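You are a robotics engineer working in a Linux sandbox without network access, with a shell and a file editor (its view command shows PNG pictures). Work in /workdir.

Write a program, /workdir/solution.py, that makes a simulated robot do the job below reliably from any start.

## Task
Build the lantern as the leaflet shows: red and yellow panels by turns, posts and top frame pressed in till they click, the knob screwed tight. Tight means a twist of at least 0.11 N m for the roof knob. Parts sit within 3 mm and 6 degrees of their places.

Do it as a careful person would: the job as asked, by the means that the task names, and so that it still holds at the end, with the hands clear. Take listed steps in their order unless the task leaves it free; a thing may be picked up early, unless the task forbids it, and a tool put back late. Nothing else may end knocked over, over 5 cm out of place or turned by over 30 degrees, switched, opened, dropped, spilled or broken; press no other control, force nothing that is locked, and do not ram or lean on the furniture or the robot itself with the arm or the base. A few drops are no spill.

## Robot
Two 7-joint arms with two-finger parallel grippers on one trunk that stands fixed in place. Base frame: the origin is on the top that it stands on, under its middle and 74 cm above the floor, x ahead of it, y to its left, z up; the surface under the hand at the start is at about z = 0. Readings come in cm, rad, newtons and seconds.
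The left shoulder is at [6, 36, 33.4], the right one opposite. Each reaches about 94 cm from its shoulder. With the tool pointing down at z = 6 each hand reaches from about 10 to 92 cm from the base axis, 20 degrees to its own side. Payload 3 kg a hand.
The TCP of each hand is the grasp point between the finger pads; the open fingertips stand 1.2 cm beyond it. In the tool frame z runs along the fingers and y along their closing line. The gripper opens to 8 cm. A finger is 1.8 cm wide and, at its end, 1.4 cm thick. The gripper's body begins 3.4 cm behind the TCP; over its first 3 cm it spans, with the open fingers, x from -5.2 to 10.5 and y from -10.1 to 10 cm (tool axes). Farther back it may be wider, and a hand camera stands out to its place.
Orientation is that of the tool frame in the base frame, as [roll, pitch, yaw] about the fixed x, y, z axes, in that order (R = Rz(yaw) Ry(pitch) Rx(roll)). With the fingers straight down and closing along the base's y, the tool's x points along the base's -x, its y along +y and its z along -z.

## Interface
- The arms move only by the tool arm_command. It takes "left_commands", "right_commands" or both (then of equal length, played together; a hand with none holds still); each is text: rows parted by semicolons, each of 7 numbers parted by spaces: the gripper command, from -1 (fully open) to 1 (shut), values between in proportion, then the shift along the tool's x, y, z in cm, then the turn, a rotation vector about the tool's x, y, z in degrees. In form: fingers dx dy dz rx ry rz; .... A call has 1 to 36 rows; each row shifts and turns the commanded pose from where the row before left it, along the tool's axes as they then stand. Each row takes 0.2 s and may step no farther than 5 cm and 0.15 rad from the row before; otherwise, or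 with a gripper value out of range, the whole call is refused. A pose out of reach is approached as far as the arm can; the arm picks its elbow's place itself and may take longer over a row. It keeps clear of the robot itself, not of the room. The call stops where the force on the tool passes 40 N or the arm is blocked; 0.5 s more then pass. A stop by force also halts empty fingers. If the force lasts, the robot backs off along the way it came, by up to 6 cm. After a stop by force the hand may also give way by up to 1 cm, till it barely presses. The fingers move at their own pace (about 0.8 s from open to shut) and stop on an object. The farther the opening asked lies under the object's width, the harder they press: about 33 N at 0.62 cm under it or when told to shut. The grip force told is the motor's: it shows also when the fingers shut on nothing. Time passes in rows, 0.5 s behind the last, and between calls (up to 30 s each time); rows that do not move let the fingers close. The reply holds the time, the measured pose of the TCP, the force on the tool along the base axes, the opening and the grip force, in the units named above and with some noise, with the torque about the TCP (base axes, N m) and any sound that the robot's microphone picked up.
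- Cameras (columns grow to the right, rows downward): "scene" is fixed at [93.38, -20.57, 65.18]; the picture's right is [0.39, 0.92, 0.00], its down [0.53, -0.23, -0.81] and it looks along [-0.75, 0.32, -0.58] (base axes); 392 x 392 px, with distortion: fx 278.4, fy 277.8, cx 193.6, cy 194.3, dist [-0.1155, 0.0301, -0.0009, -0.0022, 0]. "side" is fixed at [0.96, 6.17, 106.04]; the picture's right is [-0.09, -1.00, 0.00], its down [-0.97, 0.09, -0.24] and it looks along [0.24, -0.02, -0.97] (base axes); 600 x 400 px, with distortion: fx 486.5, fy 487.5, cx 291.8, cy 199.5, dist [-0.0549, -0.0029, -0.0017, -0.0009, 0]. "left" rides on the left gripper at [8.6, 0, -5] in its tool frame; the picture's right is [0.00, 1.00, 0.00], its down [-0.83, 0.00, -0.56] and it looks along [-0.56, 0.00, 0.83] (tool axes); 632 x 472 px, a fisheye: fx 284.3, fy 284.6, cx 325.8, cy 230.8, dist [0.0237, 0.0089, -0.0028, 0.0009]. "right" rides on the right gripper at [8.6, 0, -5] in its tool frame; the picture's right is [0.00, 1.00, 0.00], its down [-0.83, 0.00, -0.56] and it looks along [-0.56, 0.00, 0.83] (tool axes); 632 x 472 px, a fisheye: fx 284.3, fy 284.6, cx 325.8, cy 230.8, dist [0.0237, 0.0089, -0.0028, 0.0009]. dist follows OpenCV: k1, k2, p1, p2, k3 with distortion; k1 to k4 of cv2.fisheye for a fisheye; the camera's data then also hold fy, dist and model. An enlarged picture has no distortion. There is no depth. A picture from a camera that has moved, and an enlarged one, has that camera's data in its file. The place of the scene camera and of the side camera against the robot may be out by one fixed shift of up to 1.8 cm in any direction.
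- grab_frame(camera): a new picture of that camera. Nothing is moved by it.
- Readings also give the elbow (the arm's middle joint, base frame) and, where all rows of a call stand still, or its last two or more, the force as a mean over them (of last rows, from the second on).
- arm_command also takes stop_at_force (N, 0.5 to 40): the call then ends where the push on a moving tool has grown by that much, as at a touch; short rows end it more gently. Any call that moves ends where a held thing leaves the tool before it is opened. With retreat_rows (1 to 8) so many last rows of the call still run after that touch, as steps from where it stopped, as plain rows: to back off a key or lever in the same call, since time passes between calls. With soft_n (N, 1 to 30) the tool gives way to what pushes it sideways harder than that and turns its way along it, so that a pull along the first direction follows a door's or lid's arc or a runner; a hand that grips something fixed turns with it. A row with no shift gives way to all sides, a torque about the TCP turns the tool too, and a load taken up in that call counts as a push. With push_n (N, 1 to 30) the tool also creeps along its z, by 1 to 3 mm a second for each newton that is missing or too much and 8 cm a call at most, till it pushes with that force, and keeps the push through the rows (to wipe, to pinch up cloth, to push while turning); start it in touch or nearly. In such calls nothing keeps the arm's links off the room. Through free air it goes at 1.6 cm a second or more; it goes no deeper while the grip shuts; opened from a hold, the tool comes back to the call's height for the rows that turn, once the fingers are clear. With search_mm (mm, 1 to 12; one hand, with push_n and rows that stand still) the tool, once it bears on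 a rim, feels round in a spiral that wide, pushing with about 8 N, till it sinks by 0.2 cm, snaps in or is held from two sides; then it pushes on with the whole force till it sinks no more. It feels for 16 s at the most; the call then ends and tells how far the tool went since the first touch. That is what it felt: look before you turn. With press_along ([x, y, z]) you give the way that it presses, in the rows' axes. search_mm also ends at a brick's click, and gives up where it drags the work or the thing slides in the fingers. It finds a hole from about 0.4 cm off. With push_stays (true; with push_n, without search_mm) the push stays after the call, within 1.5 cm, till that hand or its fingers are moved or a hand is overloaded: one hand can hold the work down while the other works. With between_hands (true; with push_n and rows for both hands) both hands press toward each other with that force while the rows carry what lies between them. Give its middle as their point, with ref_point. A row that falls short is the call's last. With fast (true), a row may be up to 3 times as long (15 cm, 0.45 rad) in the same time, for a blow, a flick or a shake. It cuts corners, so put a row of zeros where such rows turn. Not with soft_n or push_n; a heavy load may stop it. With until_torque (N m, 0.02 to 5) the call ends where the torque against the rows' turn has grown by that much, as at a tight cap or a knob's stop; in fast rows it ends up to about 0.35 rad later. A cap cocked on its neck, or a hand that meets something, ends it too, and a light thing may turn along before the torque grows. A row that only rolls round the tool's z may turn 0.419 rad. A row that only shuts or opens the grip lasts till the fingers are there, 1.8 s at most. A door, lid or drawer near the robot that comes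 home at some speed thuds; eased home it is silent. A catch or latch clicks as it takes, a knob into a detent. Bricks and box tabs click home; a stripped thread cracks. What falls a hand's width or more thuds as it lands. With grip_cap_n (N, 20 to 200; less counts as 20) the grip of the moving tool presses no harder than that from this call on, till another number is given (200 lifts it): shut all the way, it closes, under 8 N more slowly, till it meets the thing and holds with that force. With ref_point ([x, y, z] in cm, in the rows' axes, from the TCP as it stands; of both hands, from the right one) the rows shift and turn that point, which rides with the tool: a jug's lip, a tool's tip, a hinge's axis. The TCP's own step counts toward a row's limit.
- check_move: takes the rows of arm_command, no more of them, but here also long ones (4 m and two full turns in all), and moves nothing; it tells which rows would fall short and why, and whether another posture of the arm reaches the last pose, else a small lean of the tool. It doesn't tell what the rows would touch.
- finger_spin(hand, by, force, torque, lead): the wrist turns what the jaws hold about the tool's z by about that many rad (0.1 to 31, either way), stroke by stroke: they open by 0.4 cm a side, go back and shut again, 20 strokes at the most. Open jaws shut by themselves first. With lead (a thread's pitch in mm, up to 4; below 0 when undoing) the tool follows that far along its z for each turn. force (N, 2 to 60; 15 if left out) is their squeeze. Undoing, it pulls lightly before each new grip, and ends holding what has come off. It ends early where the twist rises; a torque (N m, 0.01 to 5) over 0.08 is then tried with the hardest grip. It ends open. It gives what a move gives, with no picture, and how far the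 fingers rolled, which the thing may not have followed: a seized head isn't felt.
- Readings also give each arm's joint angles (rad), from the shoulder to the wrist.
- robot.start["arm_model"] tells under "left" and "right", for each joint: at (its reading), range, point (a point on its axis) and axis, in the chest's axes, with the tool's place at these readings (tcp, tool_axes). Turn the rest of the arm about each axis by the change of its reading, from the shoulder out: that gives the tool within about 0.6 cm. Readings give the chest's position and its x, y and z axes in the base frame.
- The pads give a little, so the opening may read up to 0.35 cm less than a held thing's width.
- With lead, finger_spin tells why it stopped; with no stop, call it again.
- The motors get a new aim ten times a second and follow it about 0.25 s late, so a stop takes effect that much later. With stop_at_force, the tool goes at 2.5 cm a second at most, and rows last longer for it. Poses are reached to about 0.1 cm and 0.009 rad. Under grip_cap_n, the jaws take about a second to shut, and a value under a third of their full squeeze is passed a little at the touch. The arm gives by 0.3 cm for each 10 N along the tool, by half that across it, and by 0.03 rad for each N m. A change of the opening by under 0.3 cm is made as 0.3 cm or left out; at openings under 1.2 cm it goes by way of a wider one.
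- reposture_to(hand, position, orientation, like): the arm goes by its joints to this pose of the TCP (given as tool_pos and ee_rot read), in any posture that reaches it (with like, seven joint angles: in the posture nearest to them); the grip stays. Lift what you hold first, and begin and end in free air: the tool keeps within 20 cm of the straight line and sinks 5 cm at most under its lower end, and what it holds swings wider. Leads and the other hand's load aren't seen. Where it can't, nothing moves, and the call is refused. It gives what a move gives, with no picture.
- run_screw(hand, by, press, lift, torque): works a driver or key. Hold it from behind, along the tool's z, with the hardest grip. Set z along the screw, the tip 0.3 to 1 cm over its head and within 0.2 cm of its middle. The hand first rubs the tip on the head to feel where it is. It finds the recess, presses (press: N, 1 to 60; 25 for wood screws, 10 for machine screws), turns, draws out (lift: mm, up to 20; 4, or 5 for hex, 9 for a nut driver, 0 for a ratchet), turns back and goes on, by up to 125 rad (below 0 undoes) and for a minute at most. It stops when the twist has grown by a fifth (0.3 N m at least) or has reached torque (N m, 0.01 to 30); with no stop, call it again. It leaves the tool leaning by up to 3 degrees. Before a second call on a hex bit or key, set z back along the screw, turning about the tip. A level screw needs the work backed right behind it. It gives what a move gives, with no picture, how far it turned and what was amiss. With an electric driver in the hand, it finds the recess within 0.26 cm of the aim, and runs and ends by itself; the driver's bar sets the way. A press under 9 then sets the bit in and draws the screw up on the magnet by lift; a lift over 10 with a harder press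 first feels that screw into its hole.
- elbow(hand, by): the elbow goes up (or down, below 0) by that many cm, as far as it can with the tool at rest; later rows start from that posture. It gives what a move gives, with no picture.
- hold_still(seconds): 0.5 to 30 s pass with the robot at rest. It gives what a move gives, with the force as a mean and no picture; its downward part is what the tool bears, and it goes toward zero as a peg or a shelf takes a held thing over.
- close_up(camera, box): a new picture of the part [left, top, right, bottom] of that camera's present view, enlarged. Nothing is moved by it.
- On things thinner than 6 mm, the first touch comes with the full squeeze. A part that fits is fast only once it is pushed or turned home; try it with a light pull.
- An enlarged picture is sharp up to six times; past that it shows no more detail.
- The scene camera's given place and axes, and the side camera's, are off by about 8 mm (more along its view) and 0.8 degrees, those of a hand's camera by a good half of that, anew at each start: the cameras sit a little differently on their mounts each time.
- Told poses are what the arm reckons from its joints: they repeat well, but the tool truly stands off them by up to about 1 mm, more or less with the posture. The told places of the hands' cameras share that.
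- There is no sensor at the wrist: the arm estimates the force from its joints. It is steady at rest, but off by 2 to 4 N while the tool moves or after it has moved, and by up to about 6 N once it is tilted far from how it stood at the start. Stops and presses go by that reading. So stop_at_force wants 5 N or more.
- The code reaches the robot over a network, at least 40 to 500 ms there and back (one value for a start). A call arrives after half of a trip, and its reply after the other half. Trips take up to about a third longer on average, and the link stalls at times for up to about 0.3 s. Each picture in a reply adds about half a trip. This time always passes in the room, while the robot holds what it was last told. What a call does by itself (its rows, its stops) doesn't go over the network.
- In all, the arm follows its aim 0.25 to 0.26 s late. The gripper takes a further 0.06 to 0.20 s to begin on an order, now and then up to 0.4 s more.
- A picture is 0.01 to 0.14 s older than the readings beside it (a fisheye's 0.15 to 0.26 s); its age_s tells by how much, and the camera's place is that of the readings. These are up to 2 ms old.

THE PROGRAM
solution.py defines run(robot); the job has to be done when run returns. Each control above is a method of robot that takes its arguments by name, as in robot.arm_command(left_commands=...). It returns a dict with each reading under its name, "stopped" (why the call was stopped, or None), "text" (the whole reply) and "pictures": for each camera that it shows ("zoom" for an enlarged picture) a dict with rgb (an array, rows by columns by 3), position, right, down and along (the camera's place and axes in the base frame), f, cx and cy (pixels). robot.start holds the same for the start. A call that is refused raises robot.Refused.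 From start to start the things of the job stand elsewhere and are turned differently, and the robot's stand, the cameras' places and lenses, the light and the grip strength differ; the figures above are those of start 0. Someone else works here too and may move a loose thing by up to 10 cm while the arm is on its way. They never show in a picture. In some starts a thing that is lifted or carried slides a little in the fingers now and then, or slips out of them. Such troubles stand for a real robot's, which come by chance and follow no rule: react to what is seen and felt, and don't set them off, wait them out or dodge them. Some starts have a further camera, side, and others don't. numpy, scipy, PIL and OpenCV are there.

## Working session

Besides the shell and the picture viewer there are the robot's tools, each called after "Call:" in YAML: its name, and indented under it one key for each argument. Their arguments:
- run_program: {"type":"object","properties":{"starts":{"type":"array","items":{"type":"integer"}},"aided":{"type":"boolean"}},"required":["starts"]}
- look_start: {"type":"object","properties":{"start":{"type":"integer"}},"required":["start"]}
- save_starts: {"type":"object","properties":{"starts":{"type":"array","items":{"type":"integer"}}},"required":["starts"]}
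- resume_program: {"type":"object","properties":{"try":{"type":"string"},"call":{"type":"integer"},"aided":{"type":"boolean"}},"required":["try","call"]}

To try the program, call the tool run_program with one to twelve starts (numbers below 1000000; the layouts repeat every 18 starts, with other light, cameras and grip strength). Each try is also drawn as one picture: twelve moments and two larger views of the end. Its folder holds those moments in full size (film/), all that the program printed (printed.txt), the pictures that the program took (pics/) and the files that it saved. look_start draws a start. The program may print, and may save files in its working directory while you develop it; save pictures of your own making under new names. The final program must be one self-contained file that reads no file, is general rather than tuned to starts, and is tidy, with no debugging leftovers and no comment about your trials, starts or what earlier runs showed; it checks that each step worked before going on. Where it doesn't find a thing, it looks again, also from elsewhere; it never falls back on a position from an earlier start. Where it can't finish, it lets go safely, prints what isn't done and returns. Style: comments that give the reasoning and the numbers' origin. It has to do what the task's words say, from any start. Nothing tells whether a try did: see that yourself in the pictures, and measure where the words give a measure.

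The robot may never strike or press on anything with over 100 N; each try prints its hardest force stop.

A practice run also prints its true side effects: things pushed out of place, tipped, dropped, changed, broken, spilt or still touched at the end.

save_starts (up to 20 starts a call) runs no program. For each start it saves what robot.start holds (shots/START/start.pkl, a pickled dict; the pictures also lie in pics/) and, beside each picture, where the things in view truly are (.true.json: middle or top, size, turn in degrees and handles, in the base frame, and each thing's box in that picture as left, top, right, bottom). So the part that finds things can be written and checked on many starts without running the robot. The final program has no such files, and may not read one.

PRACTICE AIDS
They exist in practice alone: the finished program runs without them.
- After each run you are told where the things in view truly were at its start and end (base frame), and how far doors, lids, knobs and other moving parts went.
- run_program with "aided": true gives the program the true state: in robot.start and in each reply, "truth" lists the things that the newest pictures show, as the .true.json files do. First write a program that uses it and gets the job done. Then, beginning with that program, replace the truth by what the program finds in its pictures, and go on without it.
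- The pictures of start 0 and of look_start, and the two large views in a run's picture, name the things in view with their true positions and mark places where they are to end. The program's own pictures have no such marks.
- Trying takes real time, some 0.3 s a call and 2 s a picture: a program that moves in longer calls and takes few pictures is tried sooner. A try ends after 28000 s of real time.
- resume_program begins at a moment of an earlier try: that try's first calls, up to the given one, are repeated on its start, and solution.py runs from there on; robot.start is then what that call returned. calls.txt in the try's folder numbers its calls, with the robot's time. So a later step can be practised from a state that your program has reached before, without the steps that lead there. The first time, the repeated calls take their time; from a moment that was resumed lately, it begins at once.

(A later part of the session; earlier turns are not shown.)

```bash
cd /workdir; sed -n 1,300p src/7_job.py
```

```text
# ------------------------------------------------------------------------------------------------
# Looking
# ------------------------------------------------------------------------------------------------

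SEEN = 0.3          # colour score; true finds reach 0.35 to 0.9
CONFIRMED = 0.45    # share of edges; true fits reach 0.65 to 0.95
CERTAIN = 0.78      # no false fit reaches this share

# How far a part may be off in the fingers (tool axes; cm, rad) if it has stayed put, and if it has slid.
STAYED = np.r_[0.12, 0.06, 0.1, np.radians([0.4, 1.2, 1.5])]
SLID = np.r_[0.5, 0.06, 0.7, np.radians([0.4, 6, 4])]

# Tool poses (x, y, z, yaw) from which the left camera overlooks the table; the right one's are
# their mirror images. The first three are always taken; the others serve a wider search.
OUTLOOKS = [(38, 34, 36, -15), (38, 29, 36, -90), (34, 24, 36, -175),
            (32, 10, 30, -180), (36, 52, 34, -150), (50, 36, 34, 0)]


def around(point, radius=13):
    """The area in which a thing is sought first: it may have been moved by 10 cm."""
    return [(middle - radius, middle + radius) for middle in point[:2]]


class Eyes:
    """Finds and measures things with the hand cameras, and keeps the table up to date."""

    def __init__(self, arms, table, planner):
        self.arms, self.table, self.planner = arms, table, planner

    def robot_parts(self, arm):
        """What of the robot may stand in this arm's pictures, besides its own fingers."""
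        return np.vstack([PEDESTALS, MAST] + [other.spheres for other in self.arms if other is not arm])

    def glance(self, arm, load=NO_BALLS):
        view = arm.glance(np.vstack([self.robot_parts(arm), load]))
        if arm.table is not None:
            view.colours = colour_maps(view, arm.table)
        return view

    def zoom(self, arm, spheres, margin=0.5):
        corners = spheres[:, None, :3] + (spheres[:, None, 3:] + margin) * np.vstack([np.eye(3), -np.eye(3)])
        view = arm.zoom(corners.reshape(-1, 3), self.robot_parts(arm))
        view.colours = colour_maps(view, arm.table)
        return view

    def measure(self, kind, pose, views, sigma, without, load=NO_BALLS, frame=None):
        """Fits a pose, leaving out the edges that the load and all things but one hide."""
        spheres = np.vstack([self.table.spheres(without), load])
        spheres = spheres[length(spheres[:, :3] - pose[:3, 3]) < 35] * [1, 1, 1, 0.85]
        found, fit = fit_pose(kind, pose, views, sigma, spheres, frame)
        overlay(kind, pose, found, fit, views, sigma, spheres, "" if frame is None else "framed")  #DEV
        return found, fit

    def outlook(self, arm, x, y, z, yaw):
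        self.planner.go(arm, shift(x, y * arm.side, z) @ downward(yaw * arm.side))
        arm.rest()
        return self.glance(arm)

    def survey(self):
        """Finds everything, and calibrates the cameras on the way."""
        for arm in self.arms:
            arm.follow([raised(arm.pose, max(0, 37 - arm.pose[2, 3]))])
        views = {}
        for arm in self.arms:
            views[arm] = [self.outlook(arm, *place) for place in OUTLOOKS[:3]]
            arm.table = table_chroma(views[arm])
            for view in views[arm]:
                view.colours = colour_maps(view, arm.table)
        every = [view for arm in self.arms for view in views[arm]]
        self.find_large_things(every)
        for arm in reversed(self.arms):
            self.calibrate(arm)
            for view in views[arm]:
                view.remount(arm.mount)
        base = self.table.lantern.pose
        self.find_large_things(every)
        self.table.lantern.pose, self.table.lantern.known = base, True
        self.table.read_racks(every)
        for kind in (HOLDER, KNOB, CANDLE):
            pose, score = self.table.find(kind, every, rests=kind.rests[:2 if kind is KNOB else 1])
            note("found", kind.name, describe(pose), score)  #DEV
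            self.table.things.append(Thing(kind, pose))

    def find_large_things(self, views):
        """The trays lie to either side and the leaflet at the back, all squarely to the robot."""
        self.table.things, square, base = [], (-10, 0, 10), Lantern()
        for kind, area, yaws in ((TRAY, [(15, 55), (0, 55)], square), (TRAY, [(15, 55), (-55, 0)], square),
                                 (LEAFLET, [(50, 90), (-30, 30)], square), (ROOF, Table.AREA, None),
                                 (base, Table.AREA, None), (FRAME, Table.AREA, None)):
            pose, score = self.table.find(kind, views, area, kind.rests[:1], yaws)
            note("found", kind.name, describe(pose), score)  #DEV
            if score < SEEN / 2:
                raise Setback(f"the {kind.name} wasn't found")
            self.table.things.append(Thing(kind, pose, known=kind in (TRAY, LEAFLET)))
        self.table.lantern = self.table.of(base)[0]

    def calibrate(self, arm):
        """Finds how the camera truly sits on the hand, from the base seen from four sides.

        The base's height is known. A mount error moves the base's apparent place round with the
        hand's yaw, and the far picture tells an error of angle from one of place."""
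        base, views, apparent = self.table.lantern, [], []
        for yaw, height, aside in ((-180, 20, (2, 0)), (-90, 14, (0, 0)), (-90, 34, (0, 22)), (0, 17, (-3, 0))):
            x, y = base.pose[:2, 3]
            self.planner.go(arm, shift(x + aside[0], y + aside[1] * arm.side, height) @ downward(yaw * arm.side))
            arm.rest()
            view = self.zoom(arm, base.spheres, 1.5)
            pose, _ = self.table.search(BASE, [view], base).refine(base.pose[None], spread(0.8, 0.5, 0, 3))
            pose, fit = self.measure(BASE, pose, [view], spread(0.4, 0.8, 0.5, 2), base)
            if fit.share < CONFIRMED:
                raise Setback("the base isn't where it was seen")
            views.append(view)
            apparent.append(pose)

        def placing(values, view):
            return (inverse(view.told @ nudged(np.eye(4), values[:6]))
                    @ nudged(base.pose, [*values[6:8], 0, 0, 0, values[8]]))

        def misses(values):
            holes = circle(6, 2.25, 6)
            return np.concatenate([values / doubt] + [
                (view.pixels(apply(placing(values, view), holes)) - view.project(apply(pose, holes))).ravel()
                for view, pose in zip(views, apparent)])

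        doubt = np.r_[spread(0.6, 0.6, 0.5, 0.5), 2, 2, 0.1]
        rough = least_squares(misses, np.zeros(9)).x
        fit = fit_edges(BASE, views, lambda step, view: placing(rough + step, view),
                        np.r_[spread(0.1, 0.1, 0.25, 0.25), 0.1, 0.1, 0.01])
        values = rough + fit.step
        note("mount", arm.name, values, fit.share, fit.doubt)  #DEV
        if fit.share < 0.65:
            raise Setback("the base moved while the camera was calibrated")
        arm.mount = values[:6]
        base.pose = nudged(base.pose, [*values[6:8], 0, 0, 0, values[8]])

    def inspect(self, thing):
        """Measures a thing from two sides, or three if need be, and notes whether it is there.
        Returns the whole pictures."""
        wholes, zooms = [], []
        for _ in range(3):
            arm = self.planner.go_and_see(thing, zooms)
            arm.rest()
            if self.table.racked(thing) and not zooms and self.sight_loose(arm, thing):
                break
            wholes.append(self.glance(arm))
            pose, score = self.table.find(thing.kind, wholes, around(thing.middle), without=[thing])
            note("inspect", thing.kind.name, describe(pose), score)  #DEV
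            if score < SEEN / 2:
                break
            thing.found_at(pose)
            zooms.append(self.zoom(arm, thing.spheres, 2.0))
            if len(zooms) > 1 and self.identify(thing, zooms) > CERTAIN:
                break
        return wholes

    def identify(self, thing, zooms):
        """Finds how the thing lies. Colours hardly tell a small part's rests apart, so each likely
        one is tried on the edges. Returns the share of them that the pictures confirm."""
        kind, search = thing.kind, self.table.search(thing.kind, zooms, thing)
        spots, fits = self.table.spots(*around(thing.middle, 3), 0.5), []

        def try_out(pose, sigma):
            middle = shift(*apply(pose, kind.spheres[:, :3]).mean(0))
            fits.extend(self.measure(kind, pose @ twin, zooms, sigma, thing, frame=middle)
                        for twin in (STANDING, *kind.twins))

        def best():
            return max(fits, key=lambda entry: entry[1].count * entry[1].share * (1 if entry[0][2, 2] > -0.5 else 0.85))

        found = [search.best(spots, [rest]) for rest in kind.rests]
        for pose, score in found:
            if score > max(other for _, other in found) - 0.3:
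                try_out(pose, spread(0.3, 0.08, 0.7, 5))
        if best()[1].share < CERTAIN:
            level = best()
            try_out(search.refine(level[0][None], spread(0.5, 0.6, 8, 8), 10)[0], spread(0.3, 0.3, 4, 4))
            try_out(search.askew(spots[len(spots) // 2])[0], spread(0.4, 0.4, 5, 5))
            if best()[1].share < level[1].share + 0.1:
                fits[:] = [level]
        pose, fit = best()
        thing.found_at(pose)
        thing.known = fit.share > CONFIRMED and search.scores(pose[None])[0] > SEEN / 2
        note("identify", kind.name, describe(pose), fit.share, search.scores(pose[None])[0], "#%d" % _N[0])  #DEV
        return fit.share

    def locate(self, thing):
        """Looks where the thing should be, then over the whole table from more and more places.
        Returns whether it was found."""
        places = [(arm, place) for place in OUTLOOKS for arm in self.arms]
        places.sort(key=lambda entry: entry[0].side * thing.middle[1] < 0)
        views = self.inspect(thing)
        while places and not thing.known:
            views += [self.outlook(arm, *place) for arm, place in places[:3]]
            del places[:3]
            pose, score = self.table.find(thing.kind, views, without=[thing])
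            note("search", thing.kind.name, describe(pose), score)  #DEV
            if score > SEEN:
                thing.found_at(pose)
                views += self.inspect(thing)
        return thing.known

    def sight_loose(self, arm, thing):
        """Takes the thing's pose as this arm's own camera has it; returns whether it is there."""
        kind = thing.kind
        view = self.zoom(arm, thing.spheres, 1.0)
        if self.table.racked(thing):
            # It can lean a little in its stand, a panel only sideways.
            sigma = np.r_[0.35, 0.35, 0.05, np.radians([1.5, 0.3 if kind.period else 1.5, 1.5])]
            pose, fit = self.measure(Upper(kind, 1.7), thing.pose, [view], sigma, thing)
        else:
            pose, fit = self.measure(kind, thing.pose, [view], spread(0.25, 0.05, 0.5, 2), thing)
        thing.known = fit.share > CONFIRMED
        if thing.known:
            thing.pose = pose
        return thing.known

    def sight_hold(self, arm, thing, hold, doubtful):
        """The held part's pose in the tool frame. The jaws centre it, but it may have slid along
        them. From the hand's own camera a slide can look like a tilt, so when in doubt the other
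        hand's camera looks too."""
        kind, tool = thing.kind, arm.pose
        held = Thing(kind, tool @ hold)
        views = [self.zoom(arm, held.spheres)]
        pose, fit = self.measure(kind, held.pose, views, STAYED, thing, frame=tool)
        if fit.share < CERTAIN or doubtful:
            views = [self.zoom(arm, held.spheres, 2.0)] + self.sight_from_beside(arm, held)
            fits = [self.measure(kind, held.pose, views, STAYED, thing, frame=tool)]
            fits += [self.measure(kind, raised(held.pose, -drop), views, SLID, thing, frame=tool) for drop in (0, 1.5)]
            slid = max(fits[1:], key=lambda entry: entry[1].share)
            pose, _ = slid if slid[1].share > max(fits[0][1].share + 0.05, CONFIRMED) else fits[0]
        return inverse(tool) @ pose

    def sight_from_beside(self, holder, thing):
        """The other hand's picture of a held thing, in a list; that is empty if it can't get one."""
        try:
            arm = self.planner.go_and_see(thing, holder=holder)
            arm.rest()
            views = [self.zoom(arm, thing.spheres, 2.5)]
        except Setback:
            views = []
        self.planner.use(holder)
        return views

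    def sight_lantern(self, arm, held, load):
        """Measures the lantern afresh, since it stands loose and each push may shift it."""
        lantern = self.table.lantern
        spheres = lantern.spheres
        view = self.zoom(arm, spheres[spheres[:, 2] > lantern.kind.shown[0][1][2, 3]])
        pose, fit = self.measure(lantern.kind, lantern.pose, [view], spread(0.2, 0.08, 0.2, 1.5), held, load)
        lantern.known = fit.share > CONFIRMED and fit.count > 25
        if not lantern.known:
            pose, score = self.table.find(lantern.kind, [self.glance(arm, load)], around(lantern.middle),
                                          without=[lantern, held])
            note("lantern?", describe(pose), score)  #DEV
            if score < SEEN:
                return
        lantern.found_at(pose)

    def sight_seated(self, arm, thing):
        """The pose of a part that has been let go in its seat, or None if it isn't there."""
        kind, sunk = thing.kind, thing.kind.fitting.depth * (thing.pose[2, 3] < BASE.top)
        sigma = np.r_[0.1, 0.05, 0.1, np.radians([3, 0.3, 0.5])] if kind.period else spread(0.12, 0.25, 1, 1)
        pose, fit = self.measure(Upper(kind, sunk), thing.pose, [self.zoom(arm, thing.spheres)], sigma, thing)
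        return pose if fit.share > CONFIRMED and length(pose[:3, 3] - thing.pose[:3, 3]) < 0.6 else None


# ------------------------------------------------------------------------------------------------
# Handling
# ------------------------------------------------------------------------------------------------

# The knob sinks 0.64 cm on a thread of 1 mm pitch. It is twisted to twice the 0.11 N m asked for,
# as the wrist's torque is known only to about 0.1 N m.
THREAD_DEPTH, THREAD_TURN, TWIST = 0.64, 2250, 0.22


class Builder:
    def __init__(self, robot):
        self.link, self.table = Link(robot), Table()
        self.arms = [Arm(self.link, "left"), Arm(self.link, "right")]
        self.planner = Planner(self.arms, self.table)
        self.eyes = Eyes(self.arms, self.table, self.planner)
        self.held = None        # the way of the part that is in a hand

    def pick(self, thing, way):
        """Takes the thing up. Its pose stays that of the place it came from."""
        arm, kind = way.arm, thing.kind
        arm.fingers = -1.0
        look, before = backed(way.tool, LOOK_DISTANCE), thing.pose
        if kind.facing(before, (look @ arm.camera)[:3, 3]) < 0.5:
            look = self.planner.aside(arm, look, 5 * before[:3, 1])
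        self.planner.go(arm, look)
        arm.rest()
        if not self.eyes.sight_loose(arm, thing):
            raise Setback(f"the {kind.name} isn't where it was")
        tool = thing.pose @ inverse(before) @ way.tool
        if self.table.racked(thing):
            self.table.remember_stand(thing)
        arm.fingers = 1 - way.opening / 4
        arm.follow([backed(tool, LOOK_DISTANCE), backed(tool, 4.5)], stop_at_force=12)
```

```bash
cd /workdir; sed -n 300,570p src/7_job.py
```

```text
        arm.follow([backed(tool, LOOK_DISTANCE), backed(tool, 4.5)], stop_at_force=12)
        arm.settle(backed(tool, 4.5), 0.08)
        arm.follow([tool], stop_at_force=12)
        if length(arm.pose[:3, 3] - tool[:3, 3]) > 0.35:
            raise Setback(f"the hand met something on its way to the {kind.name}")
        arm.settle(tool, 0.08)
        if lowest(way.tool[None], way.opening)[0] < self.table.floor(way.tool[None, :3, 3])[0] + 0.05:
            arm.follow([raised(tool, -0.4)], stop_at_force=6)       # a flat part needs all the hold there is
        off = (inverse(arm.pose) @ tool)[:3, 3] * [1, 0, 1]
        arm.set_width(0)
        note("gripped", kind.name, arm.width, off)  #DEV
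        if not max(0.12, way.width - 0.45) < arm.width < way.width + 0.5:
            arm.set_width(way.opening)
            thing.fell_at(thing.middle)
            raise Setback(f"the {kind.name} wasn't caught")
        thing.pose = tool @ way.hold
        self.held = way._replace(hold=shift(*off) @ way.hold)

    def check_hold(self, thing):
        """Raises a setback if the part has slipped out. It is then sought under the hand."""
        way, kind = self.held, thing.kind
        if way.arm.width < 0.5 * way.width:
            self.held, way.arm.fingers = None, -1.0
            thing.fell_at(Thing(kind, way.arm.pose @ way.hold).middle)
            raise Setback(f"the {kind.name} slipped out")

    def carry(self, thing, goal):
        arm = self.held.arm
        try:
            if length(arm.pose[:2, 3] - goal[:2, 3]) < 5 and length(step_between(arm.pose, goal)[3:]) < 0.15:
                arm.follow([raised(arm.pose, goal[2, 3] - arm.pose[2, 3]), goal])
            else:
                self.planner.travel(arm, goal, (thing, self.held))
            arm.rest()
        finally:
            self.check_hold(thing)

    def aim(self, thing, doubtful=False):
        """Hovers by the goal, and measures both the part in the fingers and the lantern."""
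        arm, kind, lantern = self.held.arm, thing.kind, self.table.lantern
        for attempt in range(3):
            way = self.held
            hover = raised(way.goal, kind.fitting.hover) @ inverse(way.hold)
            if way.seat is not None and kind in (FRAME, ROOF):
                # These hide the lantern under them, so it is sighted past their side.
                hover = self.planner.aside(arm, raised(hover, 2), (15 + 2 * attempt) * hover[:3, 1], thing)
            elif way.seat is not None and way.width < 0.5:
                # A panel's dark foot shows against the table, but not against the slot and the posts.
                hover = shift(*4 * unit((way.goal - lantern.pose)[:3, 3] * [1, 1, 0])) @ hover
            self.carry(thing, hover)
            self.held = way = way._replace(hold=self.eyes.sight_hold(arm, thing, way.hold, doubtful))
            self.check_hold(thing)
            if way.seat is None:
                return
            self.eyes.sight_lantern(arm, thing, moved_balls(arm.pose @ way.hold, kind.spheres))
            self.held = way._replace(goal=lantern.pose @ way.seat)
            if lantern.known:
                return
        raise Setback("the lantern can't be made out")

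    def lower(self, thing, dither):
        """Lowers the part by feel and presses it home; returns whether it got there."""
        way, fitting, clicks = self.held, thing.kind.fitting, self.link.clicks
        arm, tool = way.arm, shift(*dither) @ way.goal @ inverse(way.hold)
        depth = fitting.depth if way.seat is not None else 1.6 * self.table.is_stand(thing.kind, way.goal)

        def above():
            self.check_hold(thing)
            return arm.pose[2, 3] - tool[2, 3]

        def home():
            return self.link.clicks > clicks if fitting.clicks and way.seat is not None else abs(above()) < min(0.3, 0.6 * fitting.depth)

        if length(arm.pose[:2, 3] - tool[:2, 3]) > 1.5:
            arm.follow([raised(tool, above())])
        if fitting.hover > depth + 3:
            arm.settle(raised(tool, fitting.hover - 0.5), 0.05)
        if not arm.follow([raised(tool, depth + 0.4)], stop_at_force=8):
            arm.settle(raised(tool, depth + 0.4))
            arm.follow([raised(tool, -0.8)], stop_at_force=8)
        note(" touch", above(), step_between(tool, arm.pose)[:2], arm.reading("contact_force"))  #DEV
        if not home() and -0.3 < above() < depth - 0.12:
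            # It has found the chamfer, so a firm push can only bring it home.
            arm.follow([raised(arm.pose, -above() - 1.5)], stop_at_force=fitting.force)
            arm.rest()
            note(" pressed", above(), step_between(tool, arm.pose)[:2], arm.reading("contact_force"), self.link.clicks)  #DEV
        return home()

    def put(self, thing, seats):
        """Brings the held part to its goal and lets go. After two misses it aims a little aside, by
        about the width of the chamfers, each time another way."""
        arm, kind = self.held.arm, thing.kind
        for misses, dither in enumerate([np.zeros(3), np.zeros(3), *circle(0.13, 0, 4, 45)]):
            self.aim(thing, doubtful=misses % 2 == 1)
            if not self.planner.still_fits(thing, self.held):
                self.held = self.planner.choose_again(thing, self.held, seats) or self.held
                self.aim(thing)
            if self.lower(thing, dither):
                break
        else:
            raise Setback(f"the {kind.name} doesn't go in")
        way, tool = self.held, arm.pose
        if kind is KNOB and way.seat is not None:
            way = self.screw(way)
        thing.pose = way.goal
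        self.let_go(way)
        if way.seat is None:
            thing.known = self.table.racked(thing)
            thing.set_down += 1
        else:
            if not kind.fitting.clicks and kind is not KNOB:
                self.verify(thing, way, tool)
            self.table.things.remove(thing)
            self.table.lantern.kind = Lantern((*self.table.lantern.kind.parts, (kind, way.seat)))

    def let_go(self, way):
        arm, self.held = way.arm, None
        if way.width < 0.5:
            # A panel tips over against its slot's wall from 1.6 degrees on. Jaws that open by only
            # 0.16 cm a side keep it under that till it has come to rest.
            arm.set_width(0.62)
            self.link.call("hold_still", seconds=1)
            arm.follow([raised(arm.pose, height) for height in np.arange(0.5, 3.1, 0.5)])
        else:
            arm.set_width(min(OPEN, way.width + 2 * FINGER_ROOM))
            arm.follow([raised(arm.pose, 3)], stop_at_force=12)
        arm.fingers = -1.0 if way.width > 2 else arm.fingers
        arm.follow([raised(arm.pose, LOOK_DISTANCE - 3)])

    def verify(self, thing, way, tool):
        """Looks whether a part that doesn't click sits in its place. A panel that leans is taken
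        again with the tool pose it went in with, which sets it upright."""
        arm, panel, missed = way.arm, way.width < 0.5, 0
        for _ in range(5):
            arm.fingers, look = -1.0, raised(tool, LOOK_DISTANCE)
            if panel or missed:
                arm.follow([self.planner.aside(arm, look, (5 + 2 * missed) * look[:3, 1], thing)])
            arm.rest()
            pose = self.eyes.sight_seated(arm, thing)
            if pose is None:
                missed += 1
                if missed == 3:
                    raise Setback(f"the {thing.kind.name} hasn't stayed in its place")
            elif panel and angle_between(pose[:3, 2], UP) > 2:
                note("  LEANS")  #DEV
                arm.fingers = 1 - 2.4 / 4       # its top may be 0.7 cm aside
                arm.follow([look])
                arm.settle(raised(tool, 4))
                if not arm.follow([tool], stop_at_force=8):
                    arm.set_width(0)
                self.let_go(way)
            else:
                return

    def screw(self, way):
        """Turns the knob down its thread, stroke by stroke, till two strokes running meet a firm
        twist at once. Returns the way with the knob's new seat.

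        The hand pushes down as it turns, or the whole lantern would turn along from 0.15 N m on."""
        arm, turned, firm = way.arm, 0.0, 0
        axis, height = shift(*(arm.pose @ way.hold)[:2, 3]), arm.pose[2, 3]
        while firm < 2:
            if turned > THREAD_TURN + 720:
                raise Setback("the knob doesn't get tight")
            room, local = arm.roll_room(), inverse(axis) @ arm.pose
            stroke = [axis @ turn("z", -angle) @ local for angle in np.arange(0, min(room, 238), 7)]
            stopped = arm.follow(stroke, push_n=10, until_torque=TWIST)
            gained = room - arm.roll_room()
            turned += gained
            firm = firm + 1 if stopped and (gained < 60 or not firm) else 0
            note(" stroke", room, gained, turned, stopped, describe(arm.pose), arm.reading("wrist_torque"), arm.reading("contact_force"), arm.width, [(o["centre"], o["yaw"]) for o in arm.link.readings.get("truth", []) if "base" in o["name"]])  #DEV
            if firm < 2:
                arm.set_width(way.width + 0.8)
                sunk = THREAD_DEPTH * min(1.0, turned / THREAD_TURN)
                arm.roll(arm.roll_room() - 238)
                arm.settle(axis @ shift(0, 0, height - sunk) @ downward(heading(-arm.pose[:3, 0])), 0.06)
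                arm.set_width(0)
        seat = raised(way.seat, -THREAD_DEPTH)
        return way._replace(seat=seat, goal=self.table.lantern.pose @ seat)

    def put_back(self, thing):
        """Frees the hand by the one way that is sure to be open: back to where the part came from."""
        self.held = self.held._replace(goal=thing.pose, seat=None)
        try:
            self.put(thing, [])
        except Setback as setback:
            if self.held:
                raise Unfinished(str(setback))

    def move(self, thing, seats):
        """Moves the thing into one of the seats, or else to a place that allows a better grip.
        Returns False if there is no way to take it."""
        way = None
        try:
            for stray in (self.table.lantern, thing):
                if not stray.known and not self.eyes.locate(stray):
                    raise Unfinished(f"the {stray.kind.name} can't be found")
            way = self.planner.choose(thing, seats)
            if way is None:
                thing.known = False
                return False
            self.pick(thing, way)
            self.put(thing, seats)
        except Setback as setback:
            print(f"Trying again: {setback}.")
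            note("SETBACK", setback)  #DEV
            if self.held:
                self.put_back(thing)
            if way:
                thing.failed.append((way.arm, way.tool))
            thing.known = False
        return True

    def install(self, kind, seats):
        """Puts one more part of this kind into one of the seats."""
        free = [seat for seat in seats if not self.table.lantern.kind.has(kind, seat)]
        for _ in range(14):
            # Taking the farthest first frees the racks' far places for those that need a new grip.
            thing = max(self.table.of(kind), key=lambda t: (not self.table.racked(t) or t.set_down > 0, t.pose[0, 3]))
            note("=====", kind.name, describe(thing.pose), self.link.readings["clock"], "call", self.link.count); checkpoint(self)  #DEV
            if not self.move(thing, free):
                neighbour = self.planner.in_the_way(thing)
                note("in the way", neighbour and neighbour.kind.name, neighbour and describe(neighbour.pose))  #DEV
                if neighbour:
                    self.move(neighbour, [])
            if thing not in self.table.things:
                return
        raise Unfinished(f"the {kind.name} couldn't be put in")

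    def survey(self):
        for _ in range(4):
            try:
                return self.eyes.survey()
            except Setback as setback:
                print(f"Looking again: {setback}.")
                note("SETBACK", setback)  #DEV
        raise Unfinished("the parts can't be made out")

    def missing(self):
        """The names of the parts that aren't in yet."""
        built = self.table.lantern.kind if self.table.lantern else Lantern()
        return [kind.name for kind, seats in STEPS for seat in seats if not built.has(kind, seat)]

    def finish(self):
        """Sets down whatever is still held, by feel, and takes both hands away."""
        if self.held:
            arm = self.held.arm
            arm.follow([raised(arm.pose, -arm.pose[2, 3])], stop_at_force=6)
            self.let_go(self.held)
        try:
            self.planner.use(None)
        except Setback as setback:
            print(f"The hands stay where they are: {setback}.")


def run(robot):
    builder = Builder(robot)
    try:
        builder.survey()
        for kind, seats in STEPS:
            for _ in seats:
                builder.install(kind, seats)
        print("The lantern is built.")
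    except Unfinished as reason:
        print(f"Stopped, as {reason}. Not put in: {', '.join(builder.missing())}.")
    builder.finish()
```

```bash
cd /workdir; cat src/3_kinds.py
```

```text
# ------------------------------------------------------------------------------------------------
# The things on the table. All sizes were measured in enlarged pictures. Each thing's frame has its
# origin in the middle of its foot, z up, and x through a corner or along the width.
# ------------------------------------------------------------------------------------------------

def band(radius, low, high, eye, contrast):
    """The two borders of a painted band round a cylinder, on the side that faces the eye."""
    facing = circle(1, 0, 24) @ unit(eye * [1, 1, 0]) > 0.4
    return joined([chosen(ring(radius, height, contrast, 24)._replace(across=np.tile(way * UP, (24, 1))), facing)
                   for height, way in ((low, -1), (high, 1))])


def discs(radii, height, size):
    """Rings of spheres that fill a flat round body."""
    return np.vstack([balls(circle(r, height, max(1, int(4.5 * r / size))), size) for r in radii])


def column(radius, low, high):
    return balls(lattice([0], [0], np.linspace(low, high, 2 + int((high - low) / radius))), radius)


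def rectangle(half_x, half_y, height, count):
    run = np.linspace(-1, 1, count)
    return np.vstack([lattice(run * half_x, [-half_y, half_y], [height]),
                      lattice([-half_x, half_x], run * half_y, [height])])


def lying(axis_height, slope=0.0):
    """The rest pose of a round part on its side, its foot's middle at the given height."""
    return shift(0, 0, axis_height) @ turn("y", 90 + slope)


def upside_down(height):
    return shift(0, 0, height) @ turn("y", 180)


STANDING = np.eye(4)
ALL_ROUND = tuple(range(0, 360, 15))

# A place to take a part: a frame on it with y along the closing line, the part's width there, the
# turns of that frame about the part's axis that are as good, and how much the grip is disliked.
Grip = namedtuple("Grip", "frame width spins cost")

# How a part goes home: how far it sinks from the first touch, the height above its seat from which
# it is aimed, the push (N), and whether it clicks.
Fitting = namedtuple("Fitting", "depth hover force clicks")


def grips(heights, width, spins=ALL_ROUND, cost=0.0):
    """The first height is the deepest and safest; the others keep the hand farther from what is below."""
    return [Grip(shift(0, 0, height), width, spins, cost + 2 * (height - heights[0])) for height in heights]


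class Kind:
    """marks: (colour, +1 or -1, points) where a colour should or should not show.
    colours: all that it shows, so that no other thing is found in it.
    rests: the poses in which it can lie on a flat top. period: its symmetry about z (0: round).
    twins: turns that leave its colours where they are, so that only its edges tell them apart."""
    colours = ("red", "brown", "gold", "amber", "straw")
    rests, twins = (STANDING,), ()
    period = 0
    signed = True       # whether its edges have a known bright side

    def outline(self, eye):
        """The edges that show from the eye, all in the kind's own frame."""
        raise NotImplementedError

    def facing(self, poses, eyes):
        """How well it shows from the eye: 1, or down to 0 for a flat thing that is seen edge-on."""
        return 1.0


class Tray(Kind):
    name, period = "tray", 180
    half, floor = (14.0, 14.25), 0.6
    marks = [("blue", 1, np.vstack([rectangle(13.5, 13.75, 0.9, 7), rectangle(11.5, 11.75, 0.6, 4)])),
             ("blue", -1, rectangle(14.7, 14.95, 0.9, 7))]
    spheres = balls(rectangle(13.8, 14.05, 1.15, 41), 0.4)


class Leaflet(Kind):
    """The board leans back at 57 degrees. Its frame lies under its top edge, x toward its back."""
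    name, period = "leaflet", 360
    board = shift(-17.2) @ turn("y", -57)
    marks = [("pale", 1, apply(board, np.vstack([lattice([0.8, 30.7], np.linspace(-20, 20, 7), [0]),
                                                 lattice(np.linspace(3, 28, 5), [-20.3, 20.3], [0])]))),
             ("pale", -1, apply(board, np.vstack([lattice([-1.2], np.linspace(-20, 20, 9), [0]),
                                                  lattice([1, 4, 7], [-23, 23], [0])])))]
    spheres = balls(np.vstack([apply(board, lattice(np.linspace(1, 30.5, 15), np.linspace(-20, 20, 19), [-0.8])),
                               lattice(np.arange(-15, 2, 2.2), np.linspace(-20, 20, 19), [-1.0])]), 1.5)


class Base(Kind):
    name, period, colours = "base", 60, ("brown", "amber")
    top = 2.4
    marks = [("brown", 1, np.vstack([circle(3.8, 2.4, 6), circle(7.2, 2.2, 6), circle(6.2, 2.2, 6, 30)])),
             ("brown", -1, np.vstack([circle(9.6, 0.6, 6), circle(8.4, 0.6, 6, 30)])),
             ("blue", -1, circle(3.2, 2.4, 6, 30))]
    spheres = discs([3.5, 5.4, 7.0], 1.2, 1.15)
    # The dark insides of the holes and slots begin below the 0.15 cm chamfers.
    openings = sixfold(moved_edges(shift(6), ring(0.41, 2.25, OFF_DARK, 12)),
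                       *(moved_edges(turn("z", 30), line([5.196 + 0.18 * side, -1.9, 2.25],
                                                         [5.196 + 0.18 * side, 1.9, 2.25],
                                                         [side, 0, 0], OFF_DARK, 7)) for side in (-1, 1)))

    def outline(self, eye):
        return joined([self.openings, silhouette([(8.5, 0), (8.5, 1.1), (7.85, 1.11), (7.85, 2.3)], eye, OFF_WARM,
                                                 hexagon=True)])


class Holder(Kind):
    name, rests, twins = "candle holder", (STANDING, lying(2.25)), (upside_down(2.8),)
    marks = [("gold", 1, np.vstack([circle(1.9, 2.5, 8), circle(1.9, 0.3, 8)])),
             ("gold", -1, np.vstack([circle(3.4, 1.4, 10)]))]
    spheres = np.vstack([discs([1.55], z, 0.7) for z in (0.7, 1.4, 2.1)])
    # The fingertips have to stay above the base, so the low grips serve only to turn it over.
    grips = [Grip(shift(0, 0, height), 4.5, ALL_ROUND, cost) for height, cost in ((2.6, 0), (3.0, 2.2), (1.4, 0), (0.4, 1))]
    fitting = Fitting(1.2, 3.5, 20, False)

    def outline(self, eye):
        outside = silhouette([(2.15, 0), (2.25, 0.1), (2.25, 2.8)], eye, OFF_GOLD)
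        return joined([outside, ring(1.89, 2.7, OFF_DARK, 30)]) if eye[2] > 4 else outside


class Candle(Kind):
    name, rests, signed = "candle", (STANDING, lying(1.8)), False
    # The body hardly differs from the table in colour, so the small flame has to give it away.
    marks = [("amber", 1, lattice([0], [0], [5.5, 5.9])),
             ("amber", -1, np.vstack([circle(1.4, 5.0, 8), circle(1.2, 1.0, 4)]))]
    spheres = np.vstack([discs([1.1], z, 0.7) for z in (0.7, 1.8, 3.0, 4.1)] + [column(0.45, 5.2, 6.6)])
    grips, fitting = grips([4.05, 4.6], 3.6), Fitting(2.5, 5.5, 20, False)

    def outline(self, eye):
        return silhouette([(1.7, 0), (1.8, 0.1), (1.8, 5.0)], eye, (-0.4, 0.2, 1.2))


class Post(Kind):
    name, rests, twins = "post", (STANDING, lying(0.6)), (upside_down(12.4),)
    marks = [("red", 1, lattice([0], [0], np.linspace(2.6, 9.6, 8))),
             ("red", -1, np.vstack([circle(1.3, z, 4) for z in (3, 6, 9)])),
             ("red", -1, lattice([0], [0], [0.3, 11.9]))]
    spheres = np.vstack([column(0.6, 1.8, 10.6), column(0.4, 0.4, 1.0), column(0.3, 11.4, 11.8)])
    grips, fitting = grips([9.4, 10.0, 10.6], 1.2), Fitting(1.2, 4.2, 22, True)   # it snaps at 13 to 15 N

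    def outline(self, eye):
        whole = silhouette([(0.6, 1.2), (0.6, 11.2), (0.3, 11.21), (0.3, 11.85), (0.15, 12.1)], eye, OFF_RED)
        return joined([whole._replace(contrast=np.where(whole.points[:, 2:] > 11.205, OFF_GOLD, OFF_RED)),
                       band(0.62, 1.75, 2.1, eye, ONTO_RED), band(0.62, 10.25, 10.6, eye, ONTO_RED)])


class Panel(Kind):
    period = 180
    rests, twins = (STANDING, lying(0.15) @ turn("z", 90)), (upside_down(12.1),)
    spheres = balls(lattice(np.linspace(-1.85, 1.85, 6), [0], np.linspace(0.35, 10.65, 15)), 0.35)
    # Only a grip on its faces fits between the posts. It is aimed from above their tops.
    grips = grips([8.9, 9.6, 10.3], 0.3, (0, 180)) + grips([9.6, 10.3, 11.0], 4.4, (90, 270), 2.0)
    fitting = Fitting(1.2, 15.0, 12, False)

    def __init__(self, name, colour):
        self.name = name
        self.marks = [(colour, 1, lattice([-1.4, 1.4], [0], np.linspace(2.2, 9.9, 6))),
                      (colour, -1, np.vstack([lattice([-2.6, 2.6], [0], [3, 6, 9]),
                                              lattice([-1, 1], [0], [0.6, 11.5])]))]

    def facing(self, poses, eyes):
        sight = unit(eyes - poses[..., :3, 3] - 5.5 * poses[..., :3, 2])
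        return np.clip((np.abs((sight * poses[..., :3, 1]).sum(-1)) - 0.1) / 0.25, 0, 1)

    def outline(self, eye):
        if abs(eye[1]) > 1.5:
            # The painted field in its dark rim shows the same whatever stands behind the panel.
            # The rim is wider at the foot, which tells the two ends apart.
            y, onto_rim = 0.15 * np.sign(eye[1]), (-0.8, -0.2, 0.0)
            return joined([line([x, y, 1.8], [x, y, 10.4], [x, 0, 0], onto_rim, 20) for x in (-1.94, 1.94)]
                          + [line([-1.6, y, 1.45], [1.6, y, 1.45], -UP, onto_rim, 10),
                             line([-1.6, y, 10.72], [1.6, y, 10.72], UP, onto_rim, 10),
                             line([-1.8, y * np.sign(eye[2]), 0], [1.8, y * np.sign(eye[2]), 0], -UP, OFF_DARK_RIM, 14)])
        # Held by its faces, it shows its own hand's camera only the near side of its rim.
        x = 2.2 * np.sign(eye[0])
        return joined([line([x, y, 0.3], [x, y, 10.7], [0, y, 0], OFF_DARK_RIM, 18) for y in (-0.15, 0.15)]
                      + [line([x, -0.05, 0], [x, 0.05, 0], -UP, OFF_DARK_RIM, 10)])


class Frame(Kind):
    name, period, colours = "top frame", 60, ("brown", "gold", "amber")
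    marks = [("brown", 1, np.vstack([circle(6.9, 0.8, 6), circle(5.5, 0.8, 6, 30)])),
             ("brown", -1, np.vstack([circle(8.6, 0.6, 6), circle(7.6, 0.6, 6, 30)])),
             ("brown", -1, circle(3.1, 0.7, 6, 30))]
    spheres = np.vstack([balls(sixfold(*(line([r, 0, 0.6], [r * 0.58, r * 0.72, 0.6], UP, UP, 6) for r in (5.7, 6.9)),
                                       line([1.6, 0, 0.6], [4.8, 0, 0.6], UP, UP, 4)).points, 0.6),
                         column(1.1, 1.1, 2.2), column(0.3, 3.4, 6.5)])
    grips, fitting = grips([3.7], 2.2), Fitting(1.0, 3.0, 35, True)
    holes = sixfold(moved_edges(shift(6), ring(0.35, 1.2, OFF_DARK, 12)))

    def outline(self, eye):
        return joined([self.holes, silhouette([(7.6, 0), (7.6, 1.2)], eye, OFF_WARM, hexagon=True),
                       silhouette([(0.3, 3.6), (0.3, 6.8)], eye, OFF_GOLD)])


class Roof(Kind):
    name = "roof"
    marks = [("red", 1, np.vstack([circle(7.4, 0.6, 10), circle(4.0, 1.5, 6)])),
             ("red", -1, circle(9.6, 0.3, 12)),
             ("gold", 1, circle(0.9, 4.6, 4))]
    spheres = np.vstack([discs([r], z, size) for r, z, size in
                         ((8.0, 0.3, 0.5), (7.0, 0.2, 0.6), (5.8, 0.3, 0.7), (4.4, 0.6, 0.9), (2.6, 1.0, 1.3),
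                          (0.8, 2.6, 0.7), (0.8, 3.9, 0.7))])
    grips, fitting = grips([4.6], 3.0), Fitting(3.0, 7.5, 15, False)

    def outline(self, eye):
        return joined([silhouette([(8.6, 0), (8.6, 0.35)], eye, OFF_WARM), ring(0.35, 4.6, OFF_DARK, 16),
                       silhouette([(1.5, 3.2), (1.5, 4.6)], eye, (0.3, -1.0, 0.6))])      # gold on red


class Knob(Kind):
    name, rests = "knob", (STANDING, lying(1.28))
    profile = [(0.86, 0), (1.28, 0.3), (1.28, 1.6), (0.5, 2.33), (0.75, 2.75), (0.63, 3.23), (0.02, 3.8)]
    marks = [("gold", 1, np.vstack([circle(0.9, 0.5, 4), circle(0.9, 1.4, 4, 45), lattice([0], [0], [2.4, 2.8, 3.2])])),
             ("gold", -1, np.vstack([circle(2.1, 1.0, 6), circle(1.4, 3.0, 6), lattice([0], [0], [-0.8, 4.4])]))]
    spheres = np.vstack([discs([0.68], z, 0.6) for z in (0.6, 1.3)] + [column(0.7, 2.4, 3.0)])
    # A lying knob can also be taken from foot to tip, where its sides can't be reached.
    grips = grips([1.45, 1.9], 2.55) + [Grip(shift(0, 0, 1.9) @ turn("y", -90) @ turn("z", yaw), 3.8, (0,), 3.0)
                                        for yaw in (-90, 90)]
    fitting = Fitting(0.36, 2.5, 6, False)

    def outline(self, eye):
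        return silhouette(self.profile, eye, OFF_GOLD)


TRAY, LEAFLET, BASE, HOLDER, CANDLE, POST = Tray(), Leaflet(), Base(), Holder(), Candle(), Post()
RED, YELLOW = Panel("red panel", "red"), Panel("yellow panel", "straw")
FRAME, ROOF, KNOB = Frame(), Roof(), Knob()

# The parts in the leaflet's order, with their seats on the base. The knob's is where its thread starts.
HOLES = [turn("z", 60 * k) @ shift(6, 0, 1.2) for k in range(6)]
SLOTS = [turn("z", 30 + 60 * k) @ shift(5.196, 0, 1.2) @ turn("z", 90) for k in range(6)]
STEPS = [(HOLDER, [shift(0, 0, 1.2)]), (CANDLE, [shift(0, 0, 1.5)]), (POST, HOLES), (RED, SLOTS[0::2]),
         (YELLOW, SLOTS[1::2]), (FRAME, [shift(0, 0, 12.4)]), (ROOF, [shift(0, 0, 13.6)]),
         (KNOB, [shift(0, 0, 18.84)])]


class Upper(Kind):
    """A part whose foot is hidden up to some height."""

    def __init__(self, kind, height):
        self.kind, self.height, self.name, self.signed = kind, height, kind.name, kind.signed

    def outline(self, eye):
        whole = self.kind.outline(eye)
        return chosen(whole, whole.points[:, 2] >= self.height)


class Lantern(Kind):
    """The lantern as far as it is built; its parts are (kind, seat) pairs, the base first."""
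    name, period = "lantern", 60

    def __init__(self, parts=((BASE, STANDING),)):
        self.parts = parts
        self.spheres = np.vstack([moved_balls(seat, kind.spheres) for kind, seat in parts])
        # Seen from above, the highest of the wide parts hides all under it.
        top, seat = [part for part in parts if part[0] in (BASE, FRAME, ROOF)][-1]
        self.marks = [(colour, sign, apply(seat, points)) for colour, sign, points in top.marks]
        self.shown = [(top, seat)]
        if top is BASE:
            # Against the red panels, only the posts' tops stand out.
            post = Upper(POST, 9.0) if parts[-1][0] in (RED, YELLOW) else POST
            self.shown += [(post, seat) for kind, seat in parts if kind is POST]

    def has(self, kind, seat):
        return any(other is kind and length(place[:3, 3] - seat[:3, 3]) < 1 for other, place in self.parts)

    def outline(self, eye):
        return joined([moved_edges(seat, kind.outline(apply(inverse(seat), eye[None])[0]))
                       for kind, seat in self.shown])
```

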